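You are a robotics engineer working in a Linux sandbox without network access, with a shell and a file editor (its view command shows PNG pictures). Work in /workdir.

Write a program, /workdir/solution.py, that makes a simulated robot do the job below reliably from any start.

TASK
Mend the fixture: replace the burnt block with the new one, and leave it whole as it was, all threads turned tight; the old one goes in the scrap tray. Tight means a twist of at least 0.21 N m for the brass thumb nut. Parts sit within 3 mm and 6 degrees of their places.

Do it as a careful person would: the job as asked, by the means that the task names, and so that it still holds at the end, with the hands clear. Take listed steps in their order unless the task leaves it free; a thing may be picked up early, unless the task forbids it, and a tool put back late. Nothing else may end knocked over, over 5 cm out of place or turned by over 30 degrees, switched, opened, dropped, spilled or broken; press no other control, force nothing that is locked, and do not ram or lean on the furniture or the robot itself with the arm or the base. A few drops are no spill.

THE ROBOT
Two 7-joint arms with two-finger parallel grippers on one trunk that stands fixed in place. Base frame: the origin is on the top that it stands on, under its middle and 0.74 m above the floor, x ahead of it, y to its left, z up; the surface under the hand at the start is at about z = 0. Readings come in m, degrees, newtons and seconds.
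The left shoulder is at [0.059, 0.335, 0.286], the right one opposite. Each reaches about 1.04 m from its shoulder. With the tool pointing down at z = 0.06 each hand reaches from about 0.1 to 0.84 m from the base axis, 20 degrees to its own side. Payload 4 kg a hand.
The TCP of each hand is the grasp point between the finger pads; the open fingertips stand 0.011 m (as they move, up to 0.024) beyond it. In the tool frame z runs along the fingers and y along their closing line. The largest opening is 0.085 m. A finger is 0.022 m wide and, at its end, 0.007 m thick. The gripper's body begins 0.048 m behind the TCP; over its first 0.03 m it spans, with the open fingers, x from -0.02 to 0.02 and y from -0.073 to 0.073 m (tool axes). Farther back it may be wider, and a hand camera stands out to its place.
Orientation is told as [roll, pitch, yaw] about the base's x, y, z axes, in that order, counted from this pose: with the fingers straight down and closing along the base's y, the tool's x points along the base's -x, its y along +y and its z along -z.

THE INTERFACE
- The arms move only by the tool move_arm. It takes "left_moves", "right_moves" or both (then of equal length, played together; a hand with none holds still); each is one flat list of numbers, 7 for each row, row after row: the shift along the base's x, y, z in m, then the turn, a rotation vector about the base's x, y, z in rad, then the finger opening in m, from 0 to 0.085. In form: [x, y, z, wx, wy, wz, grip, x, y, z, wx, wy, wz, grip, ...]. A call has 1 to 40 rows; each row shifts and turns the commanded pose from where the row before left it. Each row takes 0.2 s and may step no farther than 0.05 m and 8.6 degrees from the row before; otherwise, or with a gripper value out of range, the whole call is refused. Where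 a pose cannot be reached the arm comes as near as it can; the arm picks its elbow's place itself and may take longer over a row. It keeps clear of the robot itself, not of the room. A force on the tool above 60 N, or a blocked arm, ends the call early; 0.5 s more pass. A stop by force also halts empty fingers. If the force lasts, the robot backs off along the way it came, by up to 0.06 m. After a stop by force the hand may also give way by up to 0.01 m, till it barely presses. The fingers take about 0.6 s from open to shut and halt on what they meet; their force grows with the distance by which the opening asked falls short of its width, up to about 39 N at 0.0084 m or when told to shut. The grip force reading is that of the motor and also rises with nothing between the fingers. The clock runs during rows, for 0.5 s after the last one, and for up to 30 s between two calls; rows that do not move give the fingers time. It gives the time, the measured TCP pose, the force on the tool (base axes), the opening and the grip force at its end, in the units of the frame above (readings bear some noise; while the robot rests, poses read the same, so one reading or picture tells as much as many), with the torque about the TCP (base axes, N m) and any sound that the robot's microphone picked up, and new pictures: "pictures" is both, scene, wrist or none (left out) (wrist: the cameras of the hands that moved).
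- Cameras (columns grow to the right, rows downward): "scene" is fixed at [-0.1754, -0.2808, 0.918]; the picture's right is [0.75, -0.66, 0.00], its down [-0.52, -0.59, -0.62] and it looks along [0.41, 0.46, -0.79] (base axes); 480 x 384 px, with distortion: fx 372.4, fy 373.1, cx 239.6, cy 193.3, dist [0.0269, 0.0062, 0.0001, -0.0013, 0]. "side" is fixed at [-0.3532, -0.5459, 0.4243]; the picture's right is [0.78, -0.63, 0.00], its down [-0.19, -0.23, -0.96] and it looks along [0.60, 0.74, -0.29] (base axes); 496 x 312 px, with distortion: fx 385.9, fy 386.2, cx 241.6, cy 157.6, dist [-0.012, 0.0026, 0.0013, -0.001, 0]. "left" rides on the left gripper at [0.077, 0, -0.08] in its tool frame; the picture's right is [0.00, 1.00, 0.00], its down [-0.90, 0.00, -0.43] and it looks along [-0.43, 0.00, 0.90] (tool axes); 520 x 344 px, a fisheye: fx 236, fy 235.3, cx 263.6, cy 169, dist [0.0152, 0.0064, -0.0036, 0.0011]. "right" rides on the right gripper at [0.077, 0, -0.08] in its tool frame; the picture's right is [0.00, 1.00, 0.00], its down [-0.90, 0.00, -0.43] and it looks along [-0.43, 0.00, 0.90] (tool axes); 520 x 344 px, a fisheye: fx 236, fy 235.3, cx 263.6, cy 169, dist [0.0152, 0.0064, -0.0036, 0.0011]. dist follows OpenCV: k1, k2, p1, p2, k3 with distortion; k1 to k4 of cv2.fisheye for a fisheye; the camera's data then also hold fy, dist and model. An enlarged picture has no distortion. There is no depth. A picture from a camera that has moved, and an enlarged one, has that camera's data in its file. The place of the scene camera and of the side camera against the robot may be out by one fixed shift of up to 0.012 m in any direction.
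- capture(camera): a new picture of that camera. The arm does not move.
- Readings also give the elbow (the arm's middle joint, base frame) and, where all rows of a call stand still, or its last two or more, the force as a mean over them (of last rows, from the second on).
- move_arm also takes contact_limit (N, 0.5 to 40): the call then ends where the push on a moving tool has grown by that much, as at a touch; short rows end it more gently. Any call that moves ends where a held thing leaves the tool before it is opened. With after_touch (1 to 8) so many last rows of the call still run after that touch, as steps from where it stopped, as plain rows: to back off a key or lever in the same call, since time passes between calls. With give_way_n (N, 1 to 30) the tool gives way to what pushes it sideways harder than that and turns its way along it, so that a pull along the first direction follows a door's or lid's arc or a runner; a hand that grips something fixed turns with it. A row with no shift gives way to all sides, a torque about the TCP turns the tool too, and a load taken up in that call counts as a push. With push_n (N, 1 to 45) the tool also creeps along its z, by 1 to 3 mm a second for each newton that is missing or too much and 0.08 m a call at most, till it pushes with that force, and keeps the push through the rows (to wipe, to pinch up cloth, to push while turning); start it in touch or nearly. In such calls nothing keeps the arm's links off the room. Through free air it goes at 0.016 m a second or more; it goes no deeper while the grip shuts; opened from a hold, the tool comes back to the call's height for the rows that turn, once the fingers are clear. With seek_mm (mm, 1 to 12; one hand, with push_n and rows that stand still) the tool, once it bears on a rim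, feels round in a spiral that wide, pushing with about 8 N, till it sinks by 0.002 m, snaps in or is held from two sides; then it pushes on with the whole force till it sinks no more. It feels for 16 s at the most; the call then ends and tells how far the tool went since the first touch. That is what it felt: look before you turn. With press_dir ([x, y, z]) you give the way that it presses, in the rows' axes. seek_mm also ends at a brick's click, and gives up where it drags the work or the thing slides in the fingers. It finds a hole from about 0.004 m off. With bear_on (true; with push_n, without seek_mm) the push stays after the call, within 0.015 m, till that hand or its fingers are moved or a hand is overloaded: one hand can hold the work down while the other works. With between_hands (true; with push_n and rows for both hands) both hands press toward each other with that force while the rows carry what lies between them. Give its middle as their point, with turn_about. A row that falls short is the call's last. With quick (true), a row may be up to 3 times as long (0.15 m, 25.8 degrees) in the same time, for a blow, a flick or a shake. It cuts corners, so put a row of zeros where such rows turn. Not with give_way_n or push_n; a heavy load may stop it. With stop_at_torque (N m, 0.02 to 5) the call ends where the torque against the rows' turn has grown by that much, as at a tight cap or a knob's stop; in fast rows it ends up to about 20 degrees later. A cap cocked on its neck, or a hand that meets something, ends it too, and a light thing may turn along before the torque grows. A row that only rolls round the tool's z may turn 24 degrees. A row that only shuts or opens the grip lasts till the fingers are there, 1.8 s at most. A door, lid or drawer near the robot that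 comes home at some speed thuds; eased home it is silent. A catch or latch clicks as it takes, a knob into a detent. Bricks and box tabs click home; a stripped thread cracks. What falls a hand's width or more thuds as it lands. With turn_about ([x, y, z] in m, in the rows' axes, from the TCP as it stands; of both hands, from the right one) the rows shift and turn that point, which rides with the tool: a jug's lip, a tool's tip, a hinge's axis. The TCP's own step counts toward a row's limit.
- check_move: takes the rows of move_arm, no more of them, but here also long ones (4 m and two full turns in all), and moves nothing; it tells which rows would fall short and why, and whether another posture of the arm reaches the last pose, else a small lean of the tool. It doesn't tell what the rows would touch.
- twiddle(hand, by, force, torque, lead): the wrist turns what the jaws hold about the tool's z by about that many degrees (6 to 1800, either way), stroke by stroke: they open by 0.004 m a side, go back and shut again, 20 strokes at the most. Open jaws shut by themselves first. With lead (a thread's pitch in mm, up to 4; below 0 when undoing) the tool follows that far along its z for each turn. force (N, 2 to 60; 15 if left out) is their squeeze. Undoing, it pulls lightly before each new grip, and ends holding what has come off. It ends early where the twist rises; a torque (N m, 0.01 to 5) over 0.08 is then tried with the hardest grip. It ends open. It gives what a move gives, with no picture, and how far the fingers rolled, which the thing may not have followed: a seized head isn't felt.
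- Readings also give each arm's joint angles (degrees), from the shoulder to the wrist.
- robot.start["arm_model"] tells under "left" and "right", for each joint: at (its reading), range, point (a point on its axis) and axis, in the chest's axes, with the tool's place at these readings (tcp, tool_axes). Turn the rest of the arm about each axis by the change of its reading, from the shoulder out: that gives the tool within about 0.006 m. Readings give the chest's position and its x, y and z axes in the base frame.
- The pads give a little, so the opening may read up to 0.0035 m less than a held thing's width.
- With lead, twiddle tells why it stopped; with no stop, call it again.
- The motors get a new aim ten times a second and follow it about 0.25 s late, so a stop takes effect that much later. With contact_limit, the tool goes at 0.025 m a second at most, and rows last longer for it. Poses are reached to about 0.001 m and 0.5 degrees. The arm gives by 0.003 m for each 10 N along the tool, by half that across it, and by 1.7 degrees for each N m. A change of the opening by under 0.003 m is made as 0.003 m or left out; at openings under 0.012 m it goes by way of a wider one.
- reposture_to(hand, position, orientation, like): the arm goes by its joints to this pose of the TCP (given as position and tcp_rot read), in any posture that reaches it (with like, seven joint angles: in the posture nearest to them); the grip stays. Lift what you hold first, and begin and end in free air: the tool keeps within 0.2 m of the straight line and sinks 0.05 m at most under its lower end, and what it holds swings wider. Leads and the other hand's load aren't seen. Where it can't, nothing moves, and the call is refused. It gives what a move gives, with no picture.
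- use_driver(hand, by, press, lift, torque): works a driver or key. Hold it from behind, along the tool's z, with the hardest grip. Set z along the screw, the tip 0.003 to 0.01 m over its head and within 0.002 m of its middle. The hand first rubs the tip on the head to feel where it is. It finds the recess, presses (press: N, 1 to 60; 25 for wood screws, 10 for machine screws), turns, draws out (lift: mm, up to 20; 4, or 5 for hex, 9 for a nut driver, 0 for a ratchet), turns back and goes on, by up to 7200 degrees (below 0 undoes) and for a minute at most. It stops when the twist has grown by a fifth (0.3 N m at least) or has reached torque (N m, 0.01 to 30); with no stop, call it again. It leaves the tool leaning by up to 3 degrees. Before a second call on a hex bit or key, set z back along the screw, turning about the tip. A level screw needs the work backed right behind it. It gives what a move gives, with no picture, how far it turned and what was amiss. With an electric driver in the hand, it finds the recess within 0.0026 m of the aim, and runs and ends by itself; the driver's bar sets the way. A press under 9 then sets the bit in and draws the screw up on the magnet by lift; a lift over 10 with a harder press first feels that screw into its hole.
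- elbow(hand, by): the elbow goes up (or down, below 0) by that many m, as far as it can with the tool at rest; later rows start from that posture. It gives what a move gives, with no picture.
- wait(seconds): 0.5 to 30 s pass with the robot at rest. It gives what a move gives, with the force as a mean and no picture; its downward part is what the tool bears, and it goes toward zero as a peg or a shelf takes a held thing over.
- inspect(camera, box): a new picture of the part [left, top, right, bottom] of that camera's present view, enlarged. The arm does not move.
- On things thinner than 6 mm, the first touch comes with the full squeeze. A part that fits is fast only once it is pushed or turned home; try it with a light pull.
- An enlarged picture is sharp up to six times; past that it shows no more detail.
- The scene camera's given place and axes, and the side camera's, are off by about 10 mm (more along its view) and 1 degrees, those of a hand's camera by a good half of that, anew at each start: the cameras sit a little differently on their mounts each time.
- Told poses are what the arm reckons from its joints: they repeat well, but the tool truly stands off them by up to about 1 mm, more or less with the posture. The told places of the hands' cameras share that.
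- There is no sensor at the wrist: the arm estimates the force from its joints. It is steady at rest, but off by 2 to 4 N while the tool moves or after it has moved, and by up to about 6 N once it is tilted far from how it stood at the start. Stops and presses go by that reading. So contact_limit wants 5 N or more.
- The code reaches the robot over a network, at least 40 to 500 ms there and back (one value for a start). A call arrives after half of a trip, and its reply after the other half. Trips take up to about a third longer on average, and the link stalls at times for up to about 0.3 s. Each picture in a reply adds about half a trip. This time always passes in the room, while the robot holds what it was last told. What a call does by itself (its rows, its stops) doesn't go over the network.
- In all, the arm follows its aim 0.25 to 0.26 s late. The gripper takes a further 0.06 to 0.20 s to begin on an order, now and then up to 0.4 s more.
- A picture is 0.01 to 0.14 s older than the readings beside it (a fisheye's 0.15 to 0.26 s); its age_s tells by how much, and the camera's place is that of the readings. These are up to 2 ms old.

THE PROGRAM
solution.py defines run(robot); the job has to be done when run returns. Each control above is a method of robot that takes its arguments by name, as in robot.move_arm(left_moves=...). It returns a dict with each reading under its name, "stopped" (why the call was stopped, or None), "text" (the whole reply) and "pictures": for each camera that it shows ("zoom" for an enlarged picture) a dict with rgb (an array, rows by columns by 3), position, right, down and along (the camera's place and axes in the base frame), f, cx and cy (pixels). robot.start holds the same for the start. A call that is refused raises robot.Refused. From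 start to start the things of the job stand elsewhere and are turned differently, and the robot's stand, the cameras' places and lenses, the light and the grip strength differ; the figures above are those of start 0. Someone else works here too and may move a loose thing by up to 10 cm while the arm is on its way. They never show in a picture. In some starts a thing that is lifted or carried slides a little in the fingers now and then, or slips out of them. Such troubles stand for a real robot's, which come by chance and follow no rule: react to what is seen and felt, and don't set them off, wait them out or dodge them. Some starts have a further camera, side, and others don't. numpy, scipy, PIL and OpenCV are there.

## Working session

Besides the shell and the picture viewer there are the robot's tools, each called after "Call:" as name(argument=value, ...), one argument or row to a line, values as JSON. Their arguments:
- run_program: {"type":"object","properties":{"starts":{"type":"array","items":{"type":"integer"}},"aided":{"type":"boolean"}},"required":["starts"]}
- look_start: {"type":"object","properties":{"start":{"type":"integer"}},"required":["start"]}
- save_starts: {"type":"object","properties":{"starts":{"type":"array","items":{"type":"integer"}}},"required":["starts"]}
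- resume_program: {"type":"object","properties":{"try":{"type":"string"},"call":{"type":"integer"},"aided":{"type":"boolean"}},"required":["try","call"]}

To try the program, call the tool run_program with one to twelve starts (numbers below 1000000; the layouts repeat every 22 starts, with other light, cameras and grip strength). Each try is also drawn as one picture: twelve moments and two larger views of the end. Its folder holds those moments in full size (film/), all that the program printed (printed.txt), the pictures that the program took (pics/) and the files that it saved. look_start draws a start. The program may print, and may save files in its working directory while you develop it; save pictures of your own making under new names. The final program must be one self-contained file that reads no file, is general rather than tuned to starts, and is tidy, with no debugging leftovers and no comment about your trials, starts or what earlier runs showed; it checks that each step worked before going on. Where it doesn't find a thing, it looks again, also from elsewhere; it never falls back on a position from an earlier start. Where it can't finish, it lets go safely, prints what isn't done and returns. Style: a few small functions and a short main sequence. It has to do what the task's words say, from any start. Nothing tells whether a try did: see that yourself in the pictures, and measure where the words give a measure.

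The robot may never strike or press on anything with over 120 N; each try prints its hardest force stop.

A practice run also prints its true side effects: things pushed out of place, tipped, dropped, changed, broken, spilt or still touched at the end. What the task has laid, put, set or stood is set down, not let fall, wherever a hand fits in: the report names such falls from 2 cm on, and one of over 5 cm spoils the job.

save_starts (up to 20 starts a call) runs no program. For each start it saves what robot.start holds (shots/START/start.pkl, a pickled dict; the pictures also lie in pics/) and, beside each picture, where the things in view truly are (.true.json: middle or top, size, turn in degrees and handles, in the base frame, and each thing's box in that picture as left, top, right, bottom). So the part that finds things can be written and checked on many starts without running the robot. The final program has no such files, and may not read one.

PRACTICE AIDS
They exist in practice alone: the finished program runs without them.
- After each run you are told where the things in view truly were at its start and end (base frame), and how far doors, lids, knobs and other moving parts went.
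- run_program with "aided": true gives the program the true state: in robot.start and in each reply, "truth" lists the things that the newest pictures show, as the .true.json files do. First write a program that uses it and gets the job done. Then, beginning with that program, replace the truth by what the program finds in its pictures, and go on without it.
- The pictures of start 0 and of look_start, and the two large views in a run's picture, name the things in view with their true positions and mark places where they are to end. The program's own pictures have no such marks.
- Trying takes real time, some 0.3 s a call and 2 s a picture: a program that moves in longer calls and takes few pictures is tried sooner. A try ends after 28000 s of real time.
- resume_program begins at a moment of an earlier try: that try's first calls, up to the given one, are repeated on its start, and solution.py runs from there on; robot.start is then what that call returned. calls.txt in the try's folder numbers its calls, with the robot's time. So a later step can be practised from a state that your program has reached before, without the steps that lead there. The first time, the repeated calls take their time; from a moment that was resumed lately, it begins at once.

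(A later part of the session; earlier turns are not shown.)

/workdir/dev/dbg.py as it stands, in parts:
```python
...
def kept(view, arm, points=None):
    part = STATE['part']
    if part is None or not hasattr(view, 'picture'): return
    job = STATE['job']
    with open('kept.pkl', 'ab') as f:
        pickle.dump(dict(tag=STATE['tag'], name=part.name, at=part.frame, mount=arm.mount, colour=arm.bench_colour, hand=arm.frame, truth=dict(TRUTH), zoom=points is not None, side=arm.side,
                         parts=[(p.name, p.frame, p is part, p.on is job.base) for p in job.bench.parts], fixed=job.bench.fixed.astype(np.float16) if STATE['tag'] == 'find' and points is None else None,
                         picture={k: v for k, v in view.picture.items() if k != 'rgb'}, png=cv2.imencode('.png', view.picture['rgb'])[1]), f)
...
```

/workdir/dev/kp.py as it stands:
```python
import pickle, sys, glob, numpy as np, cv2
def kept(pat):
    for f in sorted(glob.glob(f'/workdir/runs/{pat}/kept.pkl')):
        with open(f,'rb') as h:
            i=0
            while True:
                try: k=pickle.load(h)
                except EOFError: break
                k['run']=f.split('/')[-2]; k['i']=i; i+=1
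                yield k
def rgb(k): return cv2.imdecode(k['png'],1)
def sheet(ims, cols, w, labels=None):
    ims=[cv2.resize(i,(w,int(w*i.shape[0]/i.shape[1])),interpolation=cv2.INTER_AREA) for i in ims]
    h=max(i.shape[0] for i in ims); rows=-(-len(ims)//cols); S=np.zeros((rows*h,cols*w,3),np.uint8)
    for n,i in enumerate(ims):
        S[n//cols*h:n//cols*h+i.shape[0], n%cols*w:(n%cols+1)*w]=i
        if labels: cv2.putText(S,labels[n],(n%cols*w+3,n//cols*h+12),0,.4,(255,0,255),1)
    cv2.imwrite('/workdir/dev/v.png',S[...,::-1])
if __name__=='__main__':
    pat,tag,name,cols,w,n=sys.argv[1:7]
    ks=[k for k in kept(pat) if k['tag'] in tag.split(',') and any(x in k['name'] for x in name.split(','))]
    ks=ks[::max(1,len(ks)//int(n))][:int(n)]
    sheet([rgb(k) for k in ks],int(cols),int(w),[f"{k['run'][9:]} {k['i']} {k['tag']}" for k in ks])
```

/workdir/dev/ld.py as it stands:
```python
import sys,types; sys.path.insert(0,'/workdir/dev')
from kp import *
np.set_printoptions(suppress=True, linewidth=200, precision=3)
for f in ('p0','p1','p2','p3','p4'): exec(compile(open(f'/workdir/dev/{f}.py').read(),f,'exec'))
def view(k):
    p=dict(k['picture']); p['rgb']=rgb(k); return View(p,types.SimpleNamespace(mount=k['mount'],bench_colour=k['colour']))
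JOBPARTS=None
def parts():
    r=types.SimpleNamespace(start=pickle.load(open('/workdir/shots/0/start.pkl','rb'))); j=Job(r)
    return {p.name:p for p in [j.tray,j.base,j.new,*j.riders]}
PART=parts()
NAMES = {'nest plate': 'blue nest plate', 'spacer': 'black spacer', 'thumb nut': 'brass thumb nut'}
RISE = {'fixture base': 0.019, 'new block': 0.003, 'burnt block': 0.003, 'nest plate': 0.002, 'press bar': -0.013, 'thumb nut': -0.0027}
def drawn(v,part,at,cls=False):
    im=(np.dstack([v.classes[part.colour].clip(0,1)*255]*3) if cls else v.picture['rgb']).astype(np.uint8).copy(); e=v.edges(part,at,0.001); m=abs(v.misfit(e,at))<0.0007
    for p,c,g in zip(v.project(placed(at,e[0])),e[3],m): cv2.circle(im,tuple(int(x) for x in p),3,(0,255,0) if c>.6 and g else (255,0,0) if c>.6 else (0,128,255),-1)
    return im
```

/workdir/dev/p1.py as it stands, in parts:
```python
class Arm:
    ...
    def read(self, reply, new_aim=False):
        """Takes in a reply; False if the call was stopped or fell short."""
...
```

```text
truly, at the start (base frame, m): fixture base middle [0.243, 0.041, 0.071], turned -105.0 degrees; new block middle [0.022, -0.127, 0.015], turned 79.0 degrees; blue nest plate middle [0.243, 0.041, 0.083], turned -105.0 degrees; black spacer middle [0.262, 0.113, 0.1], turned -105.0 degrees; black spacer middle [0.223, -0.031, 0.1], turned -105.0 degrees; press bar middle [0.243, 0.041, 0.112], turned -105.0 degrees; brass thumb nut middle [0.262, 0.113, 0.133], turned -105.0 degrees; brass thumb nut middle [0.223, -0.031, 0.133], turned -105.0 degrees; burnt block middle [0.243, 0.041, 0.067], turned -105.0 degrees; scrap tray top [0.235, -0.21, 0.004], turned -90.0 degrees; bottom left small parts cabinet drawer middle [0.565, 0.045, 0.339], slid to 0.0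 (shut 0.0, open 0.125); third left small parts cabinet drawer middle [0.565, 0.045, 0.412], slid to 0.0 (shut 0.0, open 0.125); third third small parts cabinet drawer middle [0.565, -0.149, 0.412], slid to 0.0 (shut 0.0, open 0.125); bottom third small parts cabinet drawer middle [0.565, -0.149, 0.339], slid to 0.0 (shut 0.0, open 0.125); third right small parts cabinet drawer middle [0.565, -0.246, 0.412], slid to 0.0 (shut 0.0, open 0.125); second third small parts cabinet drawer middle [0.565, -0.149, 0.485], slid to 0.0 (shut 0.0, open 0.125)
truly, at the end (base frame, m): fixture base middle [0.243, 0.041, 0.071], turned -105.0 degrees; new block middle [0.242, 0.041, 0.067], turned 75.0 degrees; blue nest plate middle [0.243, 0.041, 0.083], turned -105.0 degrees; black spacer middle [0.262, 0.113, 0.1], turned -97.0 degrees; black spacer middle [0.224, -0.032, 0.1], turned -81.0 degrees; press bar middle [0.243, 0.04, 0.112], turned -105.0 degrees; brass thumb nut middle [0.262, 0.113, 0.133], turned 156.0 degrees; brass thumb nut middle [0.224, -0.032, 0.133], turned 114.0 degrees; burnt block middle [0.234, -0.18, 0.019], turned -180.0 degrees; scrap tray top [0.235, -0.21, 0.004], turned -90.0 degrees; top right small parts cabinet drawer middle [0.565, -0.246, 0.558], slid to 0.0 (shut 0.0, open 0.125); second right small parts cabinet drawer middle [0.565, -0.246, 0.485], slid to 0.0 (shut 0.0, open 0.125); top third small parts cabinet drawer middle [0.565, -0.149, 0.558], slid to 0.0 (shut 0.0, open 0.125); second third small parts cabinet drawer middle [0.565, -0.149, 0.485], slid to 0.0 (shut 0.0, open 0.125); third right small parts cabinet drawer middle [0.565, -0.246, 0.412], slid to 0.0 (shut 0.0, open 0.125); top second small parts cabinet drawer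 middle [0.565, -0.052, 0.558], slid to 0.0 (shut 0.0, open 0.125)
truly, parts that move: bottom left small parts cabinet drawer slides from 0 (shut) to 125 (open) mm: 0 at the start, 0 to 0 on the way, 0 at the end; third left small parts cabinet drawer slides from 0 (shut) to 125 (open) mm: 0 at the start, 0 to 0 on the way, 0 at the end; third third small parts cabinet drawer slides from 0 (shut) to 125 (open) mm: 0 at the start, 0 to 0 on the way, 0 at the end; bottom third small parts cabinet drawer slides from 0 (shut) to 125 (open) mm: 0 at the start, 0 to 0 on the way, 0 at the end; third right small parts cabinet drawer slides from 0 (shut) to 125 (open) mm: 0 at the start, 0 to 0 on the way, 0 at the end; second third small parts cabinet drawer slides from 0 (shut) to 125 (open) mm: 0 at the start, 0 to 0 on the way, 0 at the end; bottom right small parts cabinet drawer slides from 0 (shut) to 125 (open) mm: 0 at the start, 0 to 0 on the way, 0 at the end; third second small parts cabinet drawer slides from 0 (shut) to 125 (open) mm: 0 at the start, 0 to 0 on the way, 0 at the end

start 204: the program ran to its end; ended at 1689 s after 708 calls; force stops 0; side effects: none; picture: runs/034_start204/film.png
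truly, at the start (base frame, m): fixture base middle [0.187, 0.057, 0.071], turned -93.0 degrees; new block middle [-0.038, -0.107, 0.015], turned 103.0 degrees; blue nest plate middle [0.187, 0.057, 0.083], turned -93.0 degrees; black spacer middle [0.191, 0.131, 0.1], turned -93.0 degrees; black spacer middle [0.183, -0.018, 0.1], turned -93.0 degrees; press bar middle [0.187, 0.057, 0.112], turned -93.0 degrees; brass thumb nut middle [0.191, 0.131, 0.133], turned -93.0 degrees; brass thumb nut middle [0.183, -0.018, 0.133], turned -93.0 degrees; burnt block middle [0.187, 0.057, 0.067], turned -93.0 degrees; scrap tray top [0.146, -0.187, 0.004], turned -94.0 degrees; bottom second small parts cabinet drawer middle [0.515, -0.102, 0.339], slid to 0.0 (shut 0.0, open 0.125); third second small parts cabinet drawer middle [0.515, -0.102, 0.412], slid to 0.0 (shut 0.0, open 0.125); bottom third small parts cabinet drawer middle [0.515, -0.199, 0.339], slid to 0.0 (shut 0.0, open 0.125); third third small parts cabinet drawer middle [0.515, -0.199, 0.412], slid to 0.0 (shut 0.0, open 0.125); bottom left small parts cabinet drawer middle [0.515, -0.005, 0.339], slid to 0.0 (shut 0.0, open 0.125); third left small parts cabinet drawer middle [0.515, -0.005, 0.412], slid to 0.0 (shut 0.0, open 0.125)
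truly, at the end (base frame, m): fixture base middle [0.187, 0.056, 0.071], turned -93.0 degrees; new block middle [0.186, 0.057, 0.067], turned -93.0 degrees; blue nest plate middle [0.187, 0.057, 0.083], turned -93.0 degrees; black spacer middle [0.19, 0.132, 0.1], turned -62.0 degrees; black spacer middle [0.183, -0.019, 0.1], turned -93.0 degrees; press bar middle [0.186, 0.056, 0.112], turned -93.0 degrees; brass thumb nut middle [0.191, 0.131, 0.133], turned 130.0 degrees; brass thumb nut middle [0.183, -0.018, 0.133], turned 119.0 degrees; burnt block middle [0.144, -0.202, 0.019], turned -124.0 degrees; scrap tray top [0.146, -0.187, 0.004], turned -94.0 degrees; top right small parts cabinet drawer middle [0.515, -0.296, 0.558], slid to 0.0 (shut 0.0, open 0.125); top third small parts cabinet drawer middle [0.515, -0.199, 0.558], slid to 0.0 (shut 0.0, open 0.125); second right small parts cabinet drawer middle [0.515, -0.296, 0.485], slid to 0.0 (shut 0.0, open 0.125); second third small parts cabinet drawer middle [0.515, -0.199, 0.485], slid to 0.0 (shut 0.0, open 0.125); top second small parts cabinet drawer middle [0.515, -0.102, 0.558], slid to 0.0 (shut 0.0, open 0.125); third right small parts cabinet drawer middle [0.515, -0.296, 0.412], slid to 0.0 (shut 0.0, open 0.125)
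truly, parts that move: bottom second small parts cabinet drawer slides from 0 (shut) to 125 (open) mm: 0 at the start, 0 to 0 on the way, 0 at the end; third second small parts cabinet drawer slides from 0 (shut) to 125 (open) mm: 0 at the start, 0 to 0 on the way, 0 at the end; bottom third small parts cabinet drawer slides from 0 (shut) to 125 (open) mm: 0 at the start, 0 to 0 on the way, 0 at the end; third third small parts cabinet drawer slides from 0 (shut) to 125 (open) mm: 0 at the start, 0 to 0 on the way, 0 at the end; bottom left small parts cabinet drawer slides from 0 (shut) to 125 (open) mm: 0 at the start, 0 to 0 on the way, 0 at the end; third left small parts cabinet drawer slides from 0 (shut) to 125 (open) mm: 0 at the start, 0 to 0 on the way, 0 at the end; second right small parts cabinet drawer slides from 0 (shut) to 125 (open) mm: 0 at the start, 0 to 0 on the way, 0 at the end; third right small parts cabinet drawer slides from 0 (shut) to 125 (open) mm: 0 at the start, 0 to 0 on the way, 0 at the end

start 205: the program ran to its end; ended at 1697 s after 617 calls; force stops 2, the hardest at 60 N; side effects: none; picture: runs/034_start205/film.png
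truly, at the start (base frame, m): fixture base middle [0.255, 0.046, 0.071], turned -89.0 degrees; new block middle [-0.006, -0.158, 0.015], turned 99.0 degrees; blue nest plate middle [0.255, 0.046, 0.083], turned -89.0 degrees; black spacer middle [0.254, 0.121, 0.1], turned -89.0 degrees; black spacer middle [0.257, -0.029, 0.1], turned -89.0 degrees; press bar middle [0.255, 0.046, 0.112], turned -89.0 degrees; brass thumb nut middle [0.254, 0.121, 0.133], turned -89.0 degrees; brass thumb nut middle [0.257, -0.029, 0.133], turned -89.0 degrees; burnt block middle [0.255, 0.046, 0.067], turned -89.0 degrees; scrap tray top [0.235, -0.31, 0.004], turned -90.0 degrees; third second small parts cabinet drawer middle [0.565, -0.152, 0.412], slid to 0.0 (shut 0.0, open 0.125); bottom second small parts cabinet drawer middle [0.565, -0.152, 0.339], slid to 0.0 (shut 0.0, open 0.125); third third small parts cabinet drawer middle [0.565, -0.249, 0.412], slid to 0.0 (shut 0.0, open 0.125); bottom third small parts cabinet drawer middle [0.565, -0.249, 0.339], slid to 0.0 (shut 0.0, open 0.125); second second small parts cabinet drawer middle [0.565, -0.152, 0.485], slid to 0.0 (shut 0.0, open 0.125); second third small parts cabinet drawer middle [0.565, -0.249, 0.485], slid to 0.0 (shut 0.0, open 0.125)
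truly, at the end (base frame, m): fixture base middle [0.255, 0.046, 0.071], turned -88.0 degrees; new block middle [0.256, 0.046, 0.067], turned 91.0 degrees; blue nest plate middle [0.255, 0.046, 0.083], turned 92.0 degrees; black spacer middle [0.253, 0.121, 0.1], turned -133.0 degrees; black spacer middle [0.257, -0.029, 0.1], turned -66.0 degrees; press bar middle [0.255, 0.046, 0.112], turned -89.0 degrees; brass thumb nut middle [0.253, 0.121, 0.133], turned 108.0 degrees; brass thumb nut middle [0.257, -0.029, 0.133], turned 149.0 degrees; burnt block middle [0.235, -0.295, 0.019], turned -120.0 degrees; scrap tray top [0.235, -0.31, 0.004], turned -90.0 degrees; top right small parts cabinet drawer middle [0.565, -0.346, 0.558], slid to 0.0 (shut 0.0, open 0.125); top third small parts cabinet drawer middle [0.565, -0.249, 0.558], slid to 0.0 (shut 0.0, open 0.125); second right small parts cabinet drawer middle [0.565, -0.346, 0.485], slid to 0.0 (shut 0.0, open 0.125); second third small parts cabinet drawer middle [0.565, -0.249, 0.485], slid to 0.0 (shut 0.0, open 0.125); top second small parts cabinet drawer middle [0.565, -0.152, 0.558], slid to 0.0 (shut 0.0, open 0.125); second second small parts cabinet drawer middle [0.565, -0.152, 0.485], slid to 0.0 (shut 0.0, open 0.125)
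truly, parts that move: third second small parts cabinet drawer slides from 0 (shut) to 125 (open) mm: 0 at the start, 0 to 0 on the way, 0 at the end; bottom second small parts cabinet drawer slides from 0 (shut) to 125 (open) mm: 0 at the start, 0 to 0 on the way, 0 at the end; third third small parts cabinet drawer slides from 0 (shut) to 125 (open) mm: 0 at the start, 0 to 0 on the way, 0 at the end; bottom third small parts cabinet drawer slides from 0 (shut) to 125 (open) mm: 0 at the start, 0 to 0 on the way, 0 at the end; second second small parts cabinet drawer slides from 0 (shut) to 125 (open) mm: 0 at the start, 0 to 0 on the way, 0 at the end; second third small parts cabinet drawer slides from 0 (shut) to 125 (open) mm: 0 at the start, 0 to 0 on the way, 0 at the end; second right small parts cabinet drawer slides from 0 (shut) to 125 (open) mm: 0 at the start, 0 to 0 on the way, 0 at the end; third right small parts cabinet drawer slides from 0 (shut) to 125 (open) mm: 0 at the start, 0 to 0 on the way, 0 at the end

start 206: the program ran to its end; ended at 1495 s after 597 calls; force stops 0; side effects: none; picture: runs/034_start206/film.png
truly, at the start (base frame, m): fixture base middle [0.234, -0.033, 0.071], turned -95.0 degrees; new block middle [-0.005, -0.223, 0.015], turned -71.0 degrees; blue nest plate middle [0.234, -0.033, 0.083], turned -95.0 degrees; black spacer middle [0.241, 0.042, 0.1], turned -95.0 degrees; black spacer middle [0.227, -0.108, 0.1], turned -95.0 degrees; press bar middle [0.234, -0.033, 0.112], turned -95.0 degrees; brass thumb nut middle [0.241, 0.042, 0.133], turned -95.0 degrees; brass thumb nut middle [0.227, -0.108, 0.133], turned -95.0 degrees; burnt block middle [0.234, -0.033, 0.067], turned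 -95.0 degrees; scrap tray top [0.235, -0.31, 0.004], turned -90.0 degrees; bottom left small parts cabinet drawer middle [0.565, -0.055, 0.339], slid to 0.0 (shut 0.0, open 0.125); third left small parts cabinet drawer middle [0.565, -0.055, 0.412], slid to 0.0 (shut 0.0, open 0.125); second left small parts cabinet drawer middle [0.565, -0.055, 0.485], slid to 0.0 (shut 0.0, open 0.125); bottom second small parts cabinet drawer middle [0.565, -0.152, 0.339], slid to 0.0 (shut 0.0, open 0.125); third second small parts cabinet drawer middle [0.565, -0.152, 0.412], slid to 0.0 (shut 0.0, open 0.125); third third small parts cabinet drawer middle [0.565, -0.249, 0.412], slid to 0.0 (shut 0.0, open 0.125)
truly, at the end (base frame, m): fixture base middle [0.234, -0.033, 0.071], turned -95.0 degrees; new block middle [0.234, -0.033, 0.067], turned -95.0 degrees; blue nest plate middle [0.234, -0.033, 0.083], turned -96.0 degrees; black spacer middle [0.241, 0.042, 0.1], turned -106.0 degrees; black spacer middle [0.227, -0.108, 0.1], turned -30.0 degrees; press bar middle [0.235, -0.033, 0.112], turned 85.0 degrees; brass thumb nut middle [0.241, 0.042, 0.133], turned 137.0 degrees; brass thumb nut middle [0.227, -0.108, 0.133], turned 111.0 degrees; burnt block middle [0.235, -0.296, 0.019], turned -120.0 degrees; scrap tray top [0.235, -0.31, 0.004], turned -90.0 degrees; top right small parts cabinet drawer middle [0.565, -0.346, 0.558], slid to 0.0 (shut 0.0, open 0.125); top third small parts cabinet drawer middle [0.565, -0.249, 0.558], slid to 0.0 (shut 0.0, open 0.125); second right small parts cabinet drawer middle [0.565, -0.346, 0.485], slid to 0.0 (shut 0.0, open 0.125); second third small parts cabinet drawer middle [0.565, -0.249, 0.485], slid to 0.0 (shut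 0.0, open 0.125); top second small parts cabinet drawer middle [0.565, -0.152, 0.558], slid to 0.0 (shut 0.0, open 0.125); second second small parts cabinet drawer middle [0.565, -0.152, 0.485], slid to 0.0 (shut 0.0, open 0.125)
truly, parts that move: bottom left small parts cabinet drawer slides from 0 (shut) to 125 (open) mm: 0 at the start, 0 to 0 on the way, 0 at the end; third left small parts cabinet drawer slides from 0 (shut) to 125 (open) mm: 0 at the start, 0 to 0 on the way, 0 at the end; second left small parts cabinet drawer slides from 0 (shut) to 125 (open) mm: 0 at the start, 0 to 0 on the way, 0 at the end; bottom second small parts cabinet drawer slides from 0 (shut) to 125 (open) mm: 0 at the start, 0 to 0 on the way, 0 at the end; third second small parts cabinet drawer slides from 0 (shut) to 125 (open) mm: 0 at the start, 0 to 0 on the way, 0 at the end; third third small parts cabinet drawer slides from 0 (shut) to 125 (open) mm: 0 at the start, 0 to 0 on the way, 0 at the end; second third small parts cabinet drawer slides from 0 (shut) to 125 (open) mm: 0 at the start, 0 to 0 on the way, 0 at the end; bottom third small parts cabinet drawer slides from 0 (shut) to 125 (open) mm: 0 at the start, 0 to 0 on the way, 0 at the end

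start 207: the program ran to its end; ended at 1674 s after 714 calls; force stops 0; side effects: none; picture: runs/034_start207/film.png
truly, at the start (base frame, m): fixture base middle [0.151, 0.118, 0.071], turned -81.0 degrees; new block middle [0.108, -0.189, 0.015], turned -65.0 degrees; blue nest plate middle [0.151, 0.118, 0.083], turned -81.0 degrees; black spacer middle [0.139, 0.192, 0.1], turned -81.0 degrees; black spacer middle [0.162, 0.043, 0.1], turned -81.0 degrees; press bar middle [0.151, 0.118, 0.112], turned -81.0 degrees; brass thumb nut middle [0.139, 0.192, 0.133], turned -81.0 degrees; brass thumb nut middle [0.162, 0.043, 0.133], turned -81.0 degrees; burnt block middle [0.151, 0.118, 0.067], turned -81.0 degrees; scrap tray top [0.235, -0.26, 0.004], turned -90.0 degrees; bottom left small parts cabinet drawer middle [0.565, -0.004, 0.339], slid to 0.0 (shut 0.0, open 0.125); bottom second small parts cabinet drawer middle [0.565, -0.101, 0.339], slid to 0.0 (shut 0.0, open 0.125); third left small parts cabinet drawer middle [0.565, -0.004, 0.412], slid to 0.0 (shut 0.0, open 0.125); third second small parts cabinet drawer middle [0.565, -0.101, 0.412], slid to 0.0 (shut 0.0, open 0.125); leaflet middle [0.444, 0.077, 0.133], turned -79.0 degrees; second left small parts cabinet drawer middle [0.565, -0.004, 0.485], slid to 0.0 (shut 0.0, open 0.125)
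truly, at the end (base frame, m): fixture base middle [0.151, 0.118, 0.071], turned -81.0 degrees; new block middle [0.15, 0.118, 0.067], turned 99.0 degrees; blue nest plate middle [0.15, 0.118, 0.083], turned -81.0 degrees; black spacer middle [0.14, 0.192, 0.1], turned -96.0 degrees; black spacer middle [0.162, 0.043, 0.1], turned -105.0 degrees; press bar middle [0.15, 0.117, 0.112], turned -81.0 degrees; brass thumb nut middle [0.139, 0.192, 0.133], turned 83.0 degrees; brass thumb nut middle [0.162, 0.043, 0.133], turned -49.0 degrees; burnt block middle [0.249, -0.244, 0.019], turned 90.0 degrees; scrap tray top [0.235, -0.26, 0.004], turned -90.0 degrees; top right small parts cabinet drawer middle [0.565, -0.295, 0.558], slid to 0.0 (shut 0.0, open 0.125); top third small parts cabinet drawer middle [0.565, -0.198, 0.558], slid to 0.0 (shut 0.0, open 0.125); second right small parts cabinet drawer middle [0.565, -0.295, 0.485], slid to 0.0 (shut 0.0, open 0.125); second third small parts cabinet drawer middle [0.565, -0.198, 0.485], slid to 0.0 (shut 0.0, open 0.125); top second small parts cabinet drawer middle [0.565, -0.101, 0.558], slid to 0.0 (shut 0.0, open 0.125); third right small parts cabinet drawer middle [0.565, -0.295, 0.412], slid to 0.0 (shut 0.0, open 0.125)
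truly, parts that move: bottom left small parts cabinet drawer slides from 0 (shut) to 125 (open) mm: 0 at the start, 0 to 0 on the way, 0 at the end; bottom second small parts cabinet drawer slides from 0 (shut) to 125 (open) mm: 0 at the start, 0 to 0 on the way, 0 at the end; third left small parts cabinet drawer slides from 0 (shut) to 125 (open) mm: 0 at the start, 0 to 0 on the way, 0 at the end; third second small parts cabinet drawer slides from 0 (shut) to 125 (open) mm: 0 at the start, 0 to 0 on the way, 0 at the end; second left small parts cabinet drawer slides from 0 (shut) to 125 (open) mm: 0 at the start, 0 to 0 on the way, 0 at the end; third right small parts cabinet drawer slides from 0 (shut) to 125 (open) mm: 0 at the start, 0 to 0 on the way, 0 at the end; bottom right small parts cabinet drawer slides from 0 (shut) to 125 (open) mm: 0 at the start, 0 to 0 on the way, 0 at the end; second third small parts cabinet drawer slides from 0 (shut) to 125 (open) mm: 0 at the start, 0 to 0 on the way, 0 at the end

start 208: the program ran to its end; ended at 1696 s after 717 calls; force stops 0; side effects: none; picture: runs/034_start208/film.png
truly, at the start (base frame, m): fixture base middle [0.202, -0.086, 0.071], turned 107.0 degrees; new block middle [-0.012, -0.132, 0.015], turned 168.0 degrees; blue nest plate middle [0.202, -0.086, 0.083], turned 107.0 degrees; black spacer middle [0.225, -0.158, 0.1], turned 107.0 degrees; black spacer middle [0.18, -0.014, 0.1], turned 107.0 degrees; press bar middle [0.202, -0.086, 0.112], turned 107.0 degrees; brass thumb nut middle [0.225, -0.158, 0.133], turned 107.0 degrees; brass thumb nut middle [0.18, -0.014, 0.133], turned 107.0 degrees; burnt block middle [0.202, -0.086, 0.067], turned 107.0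 degrees; scrap tray top [0.015, 0.16, 0.004], turned 90.0 degrees
truly, at the end (base frame, m): fixture base middle [0.203, -0.086, 0.071], turned 107.0 degrees; new block middle [0.203, -0.087, 0.067], turned 108.0 degrees; blue nest plate middle [0.203, -0.086, 0.083], turned 107.0 degrees; black spacer middle [0.225, -0.158, 0.1], turned 22.0 degrees; black spacer middle [0.18, -0.015, 0.1], turned -95.0 degrees; press bar middle [0.203, -0.085, 0.112], turned -73.0 degrees; brass thumb nut middle [0.225, -0.158, 0.133], turned 119.0 degrees; brass thumb nut middle [0.18, -0.015, 0.133], turned 95.0 degrees; burnt block middle [0.015, 0.145, 0.019], turned -60.0 degrees; scrap tray top [0.015, 0.16, 0.004], turned 90.0 degrees
truly, parts that move: bottom left small parts cabinet drawer slides from 0 (shut) to 125 (open) mm: 0 at the start, 0 to 0 on the way, 0 at the end; bottom second small parts cabinet drawer slides from 0 (shut) to 125 (open) mm: 0 at the start, 0 to 0 on the way, 0 at the end; third left small parts cabinet drawer slides from 0 (shut) to 125 (open) mm: 0 at the start, 0 to 0 on the way, 0 at the end; bottom third small parts cabinet drawer slides from 0 (shut) to 125 (open) mm: 0 at the start, 0 to 0 on the way, 0 at the end; third second small parts cabinet drawer slides from 0 (shut) to 125 (open) mm: 0 at the start, 0 to 0 on the way, 0 at the end; bottom right small parts cabinet drawer slides from 0 (shut) to 125 (open) mm: 0 at the start, 0 to 0 on the way, 0 at the end

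start 209: the program ran to its end; ended at 1718 s after 704 calls; force stops 0; side effects: none; picture: runs/034_start209/film.png
truly, at the start (base frame, m): fixture base middle [0.192, -0.123, 0.071], turned 59.0 degrees; new block middle [0.159, 0.103, 0.015], turned 140.0 degrees; blue nest plate middle [0.192, -0.123, 0.083], turned 59.0 degrees; black spacer middle [0.153, -0.187, 0.1], turned 59.0 degrees; black spacer middle [0.231, -0.059, 0.1], turned 59.0 degrees; press bar middle [0.192, -0.123, 0.112], turned 59.0 degrees; brass thumb nut middle [0.153, -0.187, 0.133], turned 59.0 degrees; brass thumb nut middle [0.231, -0.059, 0.133], turned 59.0 degrees; burnt block middle [0.192, -0.123, 0.067], turned 59.0 degrees; scrap tray top [0.015, 0.16, 0.004], turned 90.0 degrees
truly, at the end (base frame, m): fixture base middle [0.192, -0.123, 0.071], turned 59.0 degrees; new block middle [0.192, -0.123, 0.067], turned -121.0 degrees; blue nest plate middle [0.192, -0.124, 0.083], turned 59.0 degrees; black spacer middle [0.153, -0.187, 0.1], turned 58.0 degrees; black spacer middle [0.231, -0.059, 0.1], turned -99.0 degrees; press bar middle [0.192, -0.123, 0.112], turned 59.0 degrees; brass thumb nut middle [0.153, -0.187, 0.133], turned -91.0 degrees; brass thumb nut middle [0.231, -0.059, 0.133], turned 22.0 degrees; burnt block middle [0.015, 0.178, 0.019], turned -60.0 degrees; scrap tray top [0.015, 0.16, 0.004], turned 90.0 degrees
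truly, parts that move: bottom left small parts cabinet drawer slides from 0 (shut) to 125 (open) mm: 0 at the start, 0 to 0 on the way, 0 at the end; bottom second small parts cabinet drawer slides from 0 (shut) to 125 (open) mm: 0 at the start, 0 to 0 on the way, 0 at the end; third left small parts cabinet drawer slides from 0 (shut) to 125 (open) mm: 0 at the start, 0 to 0 on the way, 0 at the end; third second small parts cabinet drawer slides from 0 (shut) to 125 (open) mm: 0 at the start, 0 to 0 on the way, 0 at the end; bottom third small parts cabinet drawer slides from 0 (shut) to 125 (open) mm: 0 at the start, 0 to 0 on the way, 0 at the end

start 210: the program ran to its end; ended at 1519 s after 611 calls; force stops 0; side effects: none; picture: runs/034_start210/film.png
truly, at the start (base frame, m): fixture base middle [0.196, 0.114, 0.071], turned -101.0 degrees; new block middle [0.011, -0.134, 0.015], turned 63.0 degrees; blue nest plate middle [0.196, 0.114, 0.083], turned -101.0 degrees; black spacer middle [0.21, 0.188, 0.1], turned -101.0 degrees; black spacer middle [0.182, 0.04, 0.1], turned -101.0 degrees; press bar middle [0.196, 0.114, 0.112], turned -101.0 degrees; brass thumb nut middle [0.21, 0.188, 0.133], turned -101.0 degrees; brass thumb nut middle [0.182, 0.04, 0.133], turned -101.0 degrees; burnt block middle [0.196, 0.114, 0.067], turned -101.0 degrees; scrap tray top [0.185, -0.16, 0.004], turned -90.0 degrees; bottom second small parts cabinet drawer middle [0.515, -0.002, 0.339], slid to 0.0 (shut 0.0, open 0.125); bottom third small parts cabinet drawer middle [0.515, -0.099, 0.339], slid to 0.0 (shut 0.0, open 0.125); third second small parts cabinet drawer middle [0.515, -0.002, 0.412], slid to 0.0 (shut 0.0, open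 0.125); third third small parts cabinet drawer middle [0.515, -0.099, 0.412], slid to 0.0 (shut 0.0, open 0.125); bottom left small parts cabinet drawer middle [0.515, 0.095, 0.339], slid to 0.0 (shut 0.0, open 0.125); bottom right small parts cabinet drawer middle [0.515, -0.196, 0.339], slid to 0.0 (shut 0.0, open 0.125)
truly, at the end (base frame, m): fixture base middle [0.196, 0.114, 0.071], turned -101.0 degrees; new block middle [0.196, 0.113, 0.067], turned -101.0 degrees; blue nest plate middle [0.196, 0.114, 0.083], turned -101.0 degrees; black spacer middle [0.21, 0.187, 0.1], turned 79.0 degrees; black spacer middle [0.182, 0.04, 0.1], turned -99.0 degrees; press bar middle [0.195, 0.114, 0.112], turned -101.0 degrees; brass thumb nut middle [0.21, 0.188, 0.133], turned 152.0 degrees; brass thumb nut middle [0.182, 0.04, 0.133], turned 131.0 degrees; burnt block middle [0.187, -0.13, 0.019], turned 180.0 degrees; scrap tray top [0.185, -0.16, 0.004], turned -90.0 degrees; top right small parts cabinet drawer middle [0.515, -0.196, 0.558], slid to 0.0 (shut 0.0, open 0.125); second right small parts cabinet drawer middle [0.515, -0.196, 0.485], slid to 0.0 (shut 0.0, open 0.125); top third small parts cabinet drawer middle [0.515, -0.099, 0.558], slid to 0.0 (shut 0.0, open 0.125); top left small parts cabinet drawer middle [0.515, 0.095, 0.558], slid to 0.0 (shut 0.0, open 0.125); third right small parts cabinet drawer middle [0.515, -0.196, 0.412], slid to 0.0 (shut 0.0, open 0.125); second third small parts cabinet drawer middle [0.515, -0.099, 0.485], slid to 0.0 (shut 0.0, open 0.125)
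truly, parts that move: bottom second small parts cabinet drawer slides from 0 (shut) to 125 (open) mm: 0 at the start, 0 to 0 on the way, 0 at the end; bottom third small parts cabinet drawer slides from 0 (shut) to 125 (open) mm: 0 at the start, 0 to 0 on the way, 0 at the end; third second small parts cabinet drawer slides from 0 (shut) to 125 (open) mm: 0 at the start, 0 to 0 on the way, 0 at the end; third third small parts cabinet drawer slides from 0 (shut) to 125 (open) mm: 0 at the start, 0 to 0 on the way, 0 at the end; bottom left small parts cabinet drawer slides from 0 (shut) to 125 (open) mm: 0 at the start, 0 to 0 on the way, 0 at the end; bottom right small parts cabinet drawer slides from 0 (shut) to 125 (open) mm: 0 at the start, 0 to 0 on the way, 0 at the end; second right small parts cabinet drawer slides from 0 (shut) to 125 (open) mm: 0 at the start, 0 to 0 on the way, 0 at the end; third right small parts cabinet drawer slides from 0 (shut) to 125 (open) mm: 0 at the start, 0 to 0 on the way, 0 at the end

start 211: the program ran to its end; ended at 1411 s after 595 calls; force stops 0; side effects: none; picture: runs/034_start211/film.png
truly, at the start (base frame, m): fixture base middle [0.219, 0.119, 0.071], turned -80.0 degrees; new block middle [0.104, -0.185, 0.015], turned -103.0 degrees; blue nest plate middle [0.219, 0.119, 0.083], turned -80.0 degrees; black spacer middle [0.205, 0.192, 0.1], turned -80.0 degrees; black spacer middle [0.232, 0.045, 0.1], turned -80.0 degrees; press bar middle [0.219, 0.119, 0.112], turned -80.0 degrees; brass thumb nut middle [0.205, 0.192, 0.133], turned -80.0 degrees; brass thumb nut middle [0.232, 0.045, 0.133], turned -80.0 degrees; burnt block middle [0.219, 0.119, 0.067], turned -80.0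 degrees; scrap tray top [0.235, -0.21, 0.004], turned -90.0 degrees; bottom second small parts cabinet drawer middle [0.565, -0.052, 0.339], slid to 0.0 (shut 0.0, open 0.125); third second small parts cabinet drawer middle [0.565, -0.052, 0.412], slid to 0.0 (shut 0.0, open 0.125); bottom left small parts cabinet drawer middle [0.565, 0.045, 0.339], slid to 0.0 (shut 0.0, open 0.125); bottom third small parts cabinet drawer middle [0.565, -0.149, 0.339], slid to 0.0 (shut 0.0, open 0.125); third left small parts cabinet drawer middle [0.565, 0.045, 0.412], slid to 0.0 (shut 0.0, open 0.125); third third small parts cabinet drawer middle [0.565, -0.149, 0.412], slid to 0.0 (shut 0.0, open 0.125)
truly, at the end (base frame, m): fixture base middle [0.219, 0.119, 0.071], turned -79.0 degrees; new block middle [0.219, 0.118, 0.067], turned -79.0 degrees; blue nest plate middle [0.219, 0.118, 0.083], turned -79.0 degrees; black spacer middle [0.205, 0.193, 0.1], turned -134.0 degrees; black spacer middle [0.233, 0.045, 0.1], turned -169.0 degrees; press bar middle [0.219, 0.118, 0.112], turned -79.0 degrees; brass thumb nut middle [0.205, 0.192, 0.133], turned 161.0 degrees; brass thumb nut middle [0.233, 0.045, 0.133], turned 145.0 degrees; burnt block middle [0.234, -0.169, 0.019], turned -179.0 degrees; scrap tray top [0.235, -0.207, 0.004], turned -90.0 degrees; top right small parts cabinet drawer middle [0.565, -0.246, 0.558], slid to 0.0 (shut 0.0, open 0.125); second right small parts cabinet drawer middle [0.565, -0.246, 0.485], slid to 0.0 (shut 0.0, open 0.125); top third small parts cabinet drawer middle [0.565, -0.149, 0.558], slid to 0.0 (shut 0.0, open 0.125); second third small parts cabinet drawer middle [0.565, -0.149, 0.485], slid to 0.0 (shut 0.0, open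 0.125); third right small parts cabinet drawer middle [0.565, -0.246, 0.412], slid to 0.0 (shut 0.0, open 0.125); top second small parts cabinet drawer middle [0.565, -0.052, 0.558], slid to 0.0 (shut 0.0, open 0.125)
truly, parts that move: bottom second small parts cabinet drawer slides from 0 (shut) to 125 (open) mm: 0 at the start, 0 to 0 on the way, 0 at the end; third second small parts cabinet drawer slides from 0 (shut) to 125 (open) mm: 0 at the start, 0 to 0 on the way, 0 at the end; bottom left small parts cabinet drawer slides from 0 (shut) to 125 (open) mm: 0 at the start, 0 to 0 on the way, 0 at the end; bottom third small parts cabinet drawer slides from 0 (shut) to 125 (open) mm: 0 at the start, 0 to 0 on the way, 0 at the end; third left small parts cabinet drawer slides from 0 (shut) to 125 (open) mm: 0 at the start, 0 to 0 on the way, 0 at the end; third third small parts cabinet drawer slides from 0 (shut) to 125 (open) mm: 0 at the start, 0 to 0 on the way, 0 at the end; second right small parts cabinet drawer slides from 0 (shut) to 125 (open) mm: 0 at the start, 0 to 0 on the way, 0 at the end; third right small parts cabinet drawer slides from 0 (shut) to 125 (open) mm: 0 at the start, 0 to 0 on the way, 0 at the end
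```

```bash
cd /workdir
head -3 runs/034_start205/calls.txt | cut -c1-200; grep -n -i -E "force|60|block" runs/034_start205/calls.txt | grep -v -E "^[0-9]+:[0-9]+ .*inspect" | grep -i -E "force|blocked" | cut -c1-250 | head; cat > /tmp/t11.py <<'E'
exec(open('/workdir/dev/ld.py').read())
ims=[];lab=[];seen={}
for k in kept('031_start1[12][0369]'):
    if k['tag'] in ('locate','pick','put') and k['zoom'] and k['name'] in ('new block','burnt block','nest plate','press bar','fixture base') and k['at'][2,3]<0.06:
        key=(k['name']); 
        if seen.get((key,k['run']),0)<1 and seen.get(key,0)<3:
            seen[key]=seen.get(key,0)+1; seen[key,k['run']]=1; ims.append((k['name'],rgb(k)))
ims.sort(key=lambda x:x[0]); sheet([i for n,i in ims],4,400,[n for n,i in ims])
E
python3 /tmp/t11.py
```

```text
1 5.6 s move_arm
2 8.6 s reposture_to
3 9.0 s capture
```

View /workdir/dev/v.png

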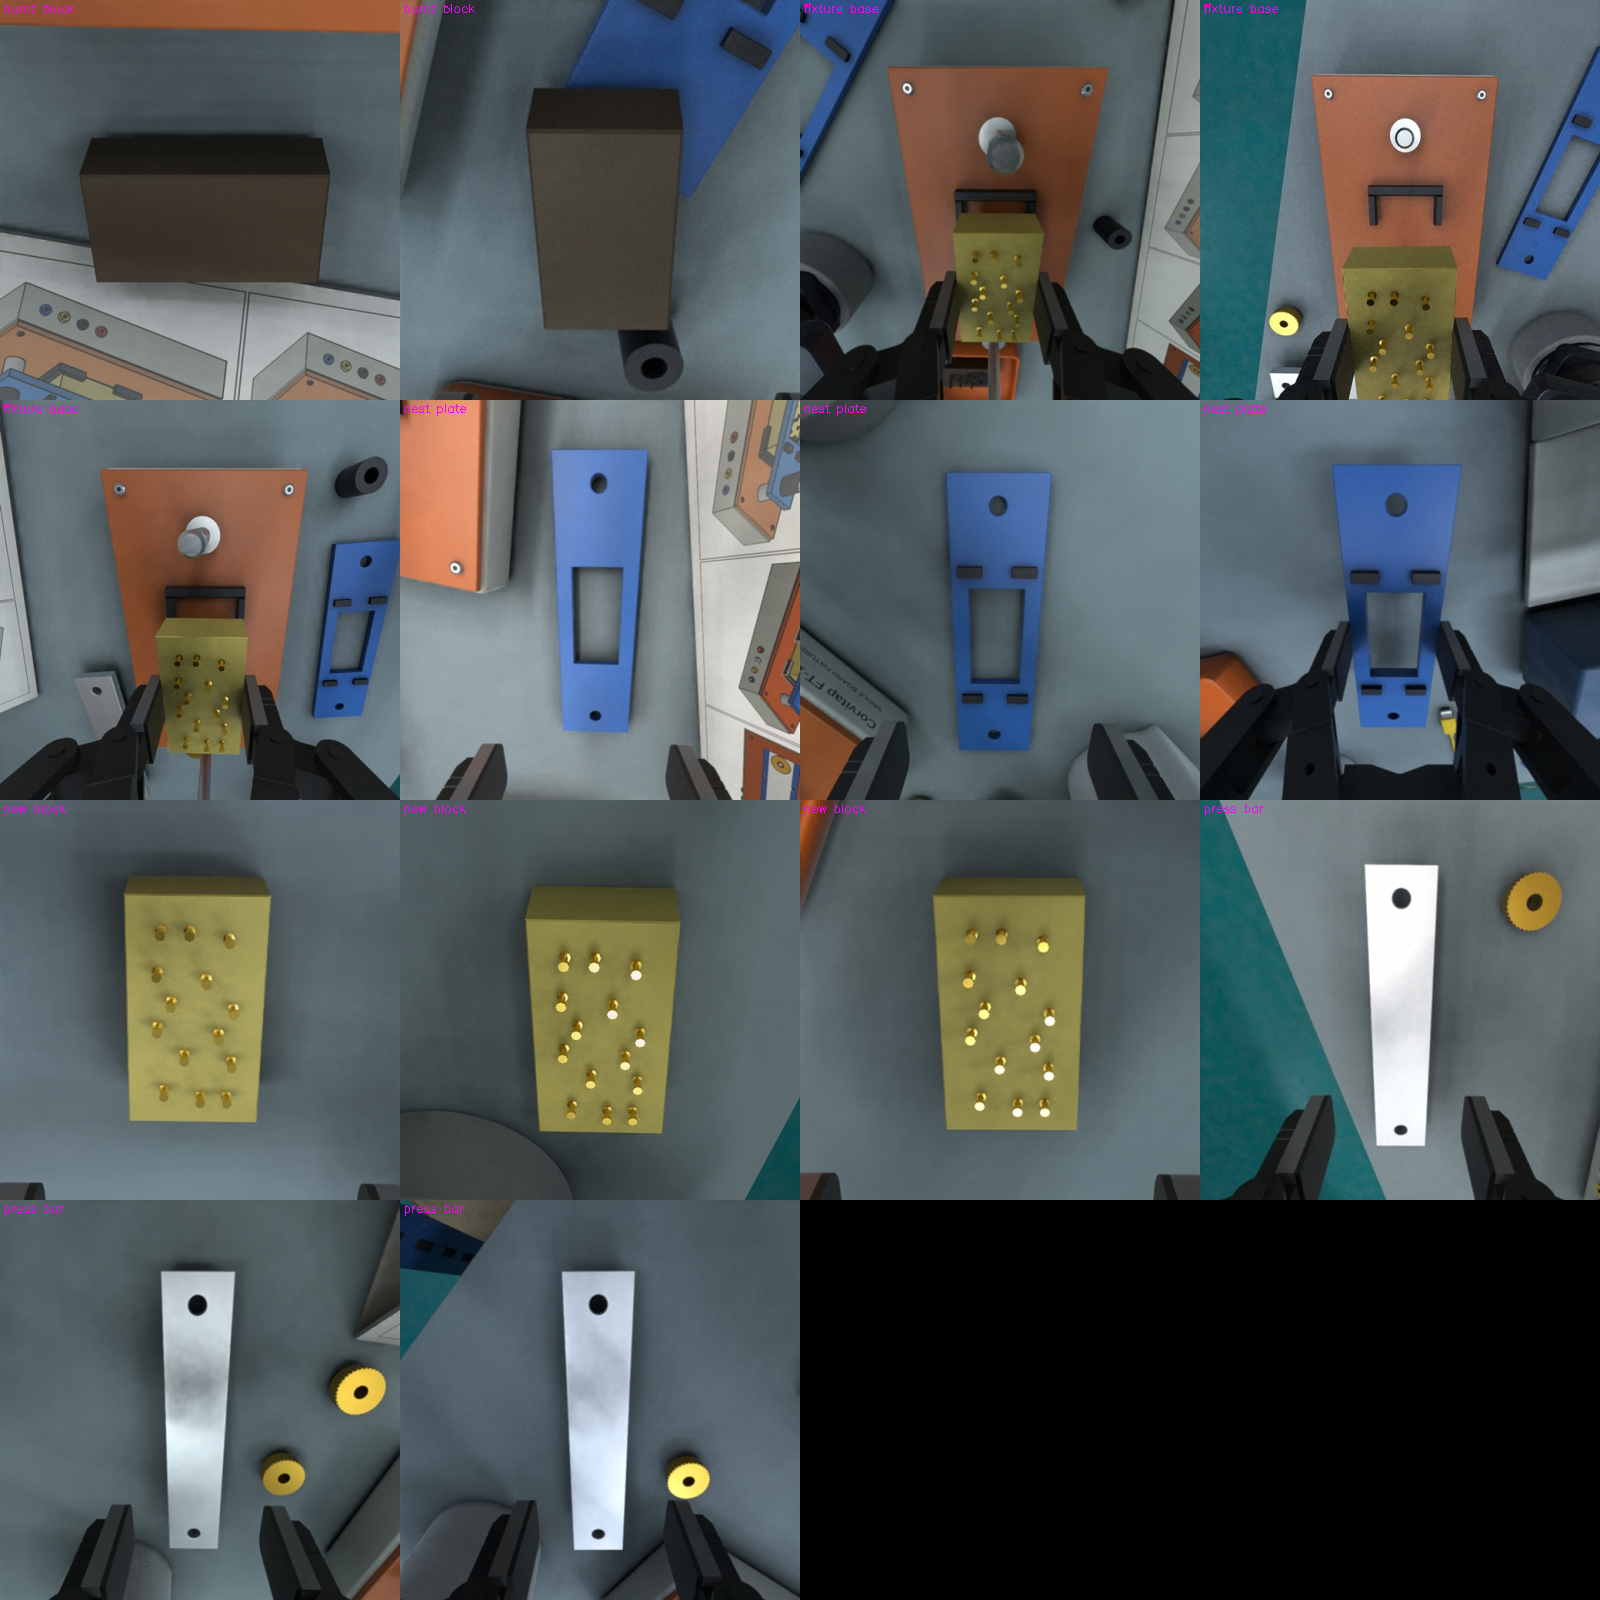

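```bash
cd /workdir; ls runs | tail -15; ls runs/034_start205 runs/034_start205/film; wc -l runs/034_start205/calls.txt; cat runs/034_start205/printed.txt; cmp solution.py dev/old11/solution.py; ls dev/old11
```

```text
033_start144
033_start146
033_start149
034_start200
034_start201
034_start202
034_start203
034_start204
034_start205
034_start206
034_start207
034_start208
034_start209
034_start210
034_start211
runs/034_start205:
calls.txt
film
film.png
pics
printed.txt
solution.py

runs/034_start205/film:
00_0s.png
01_60s.png
02_97s.png
03_157s.png
04_260s.png
05_371s.png
06_597s.png
07_777s.png
08_957s.png
09_1180s.png
10_1384s.png
11_1697s.png
617 runs/034_start205/calls.txt
p0.py
p1.py
p2.py
p3.py
p4.pycmp: dev/old11/solution.py: No such file or directory
```

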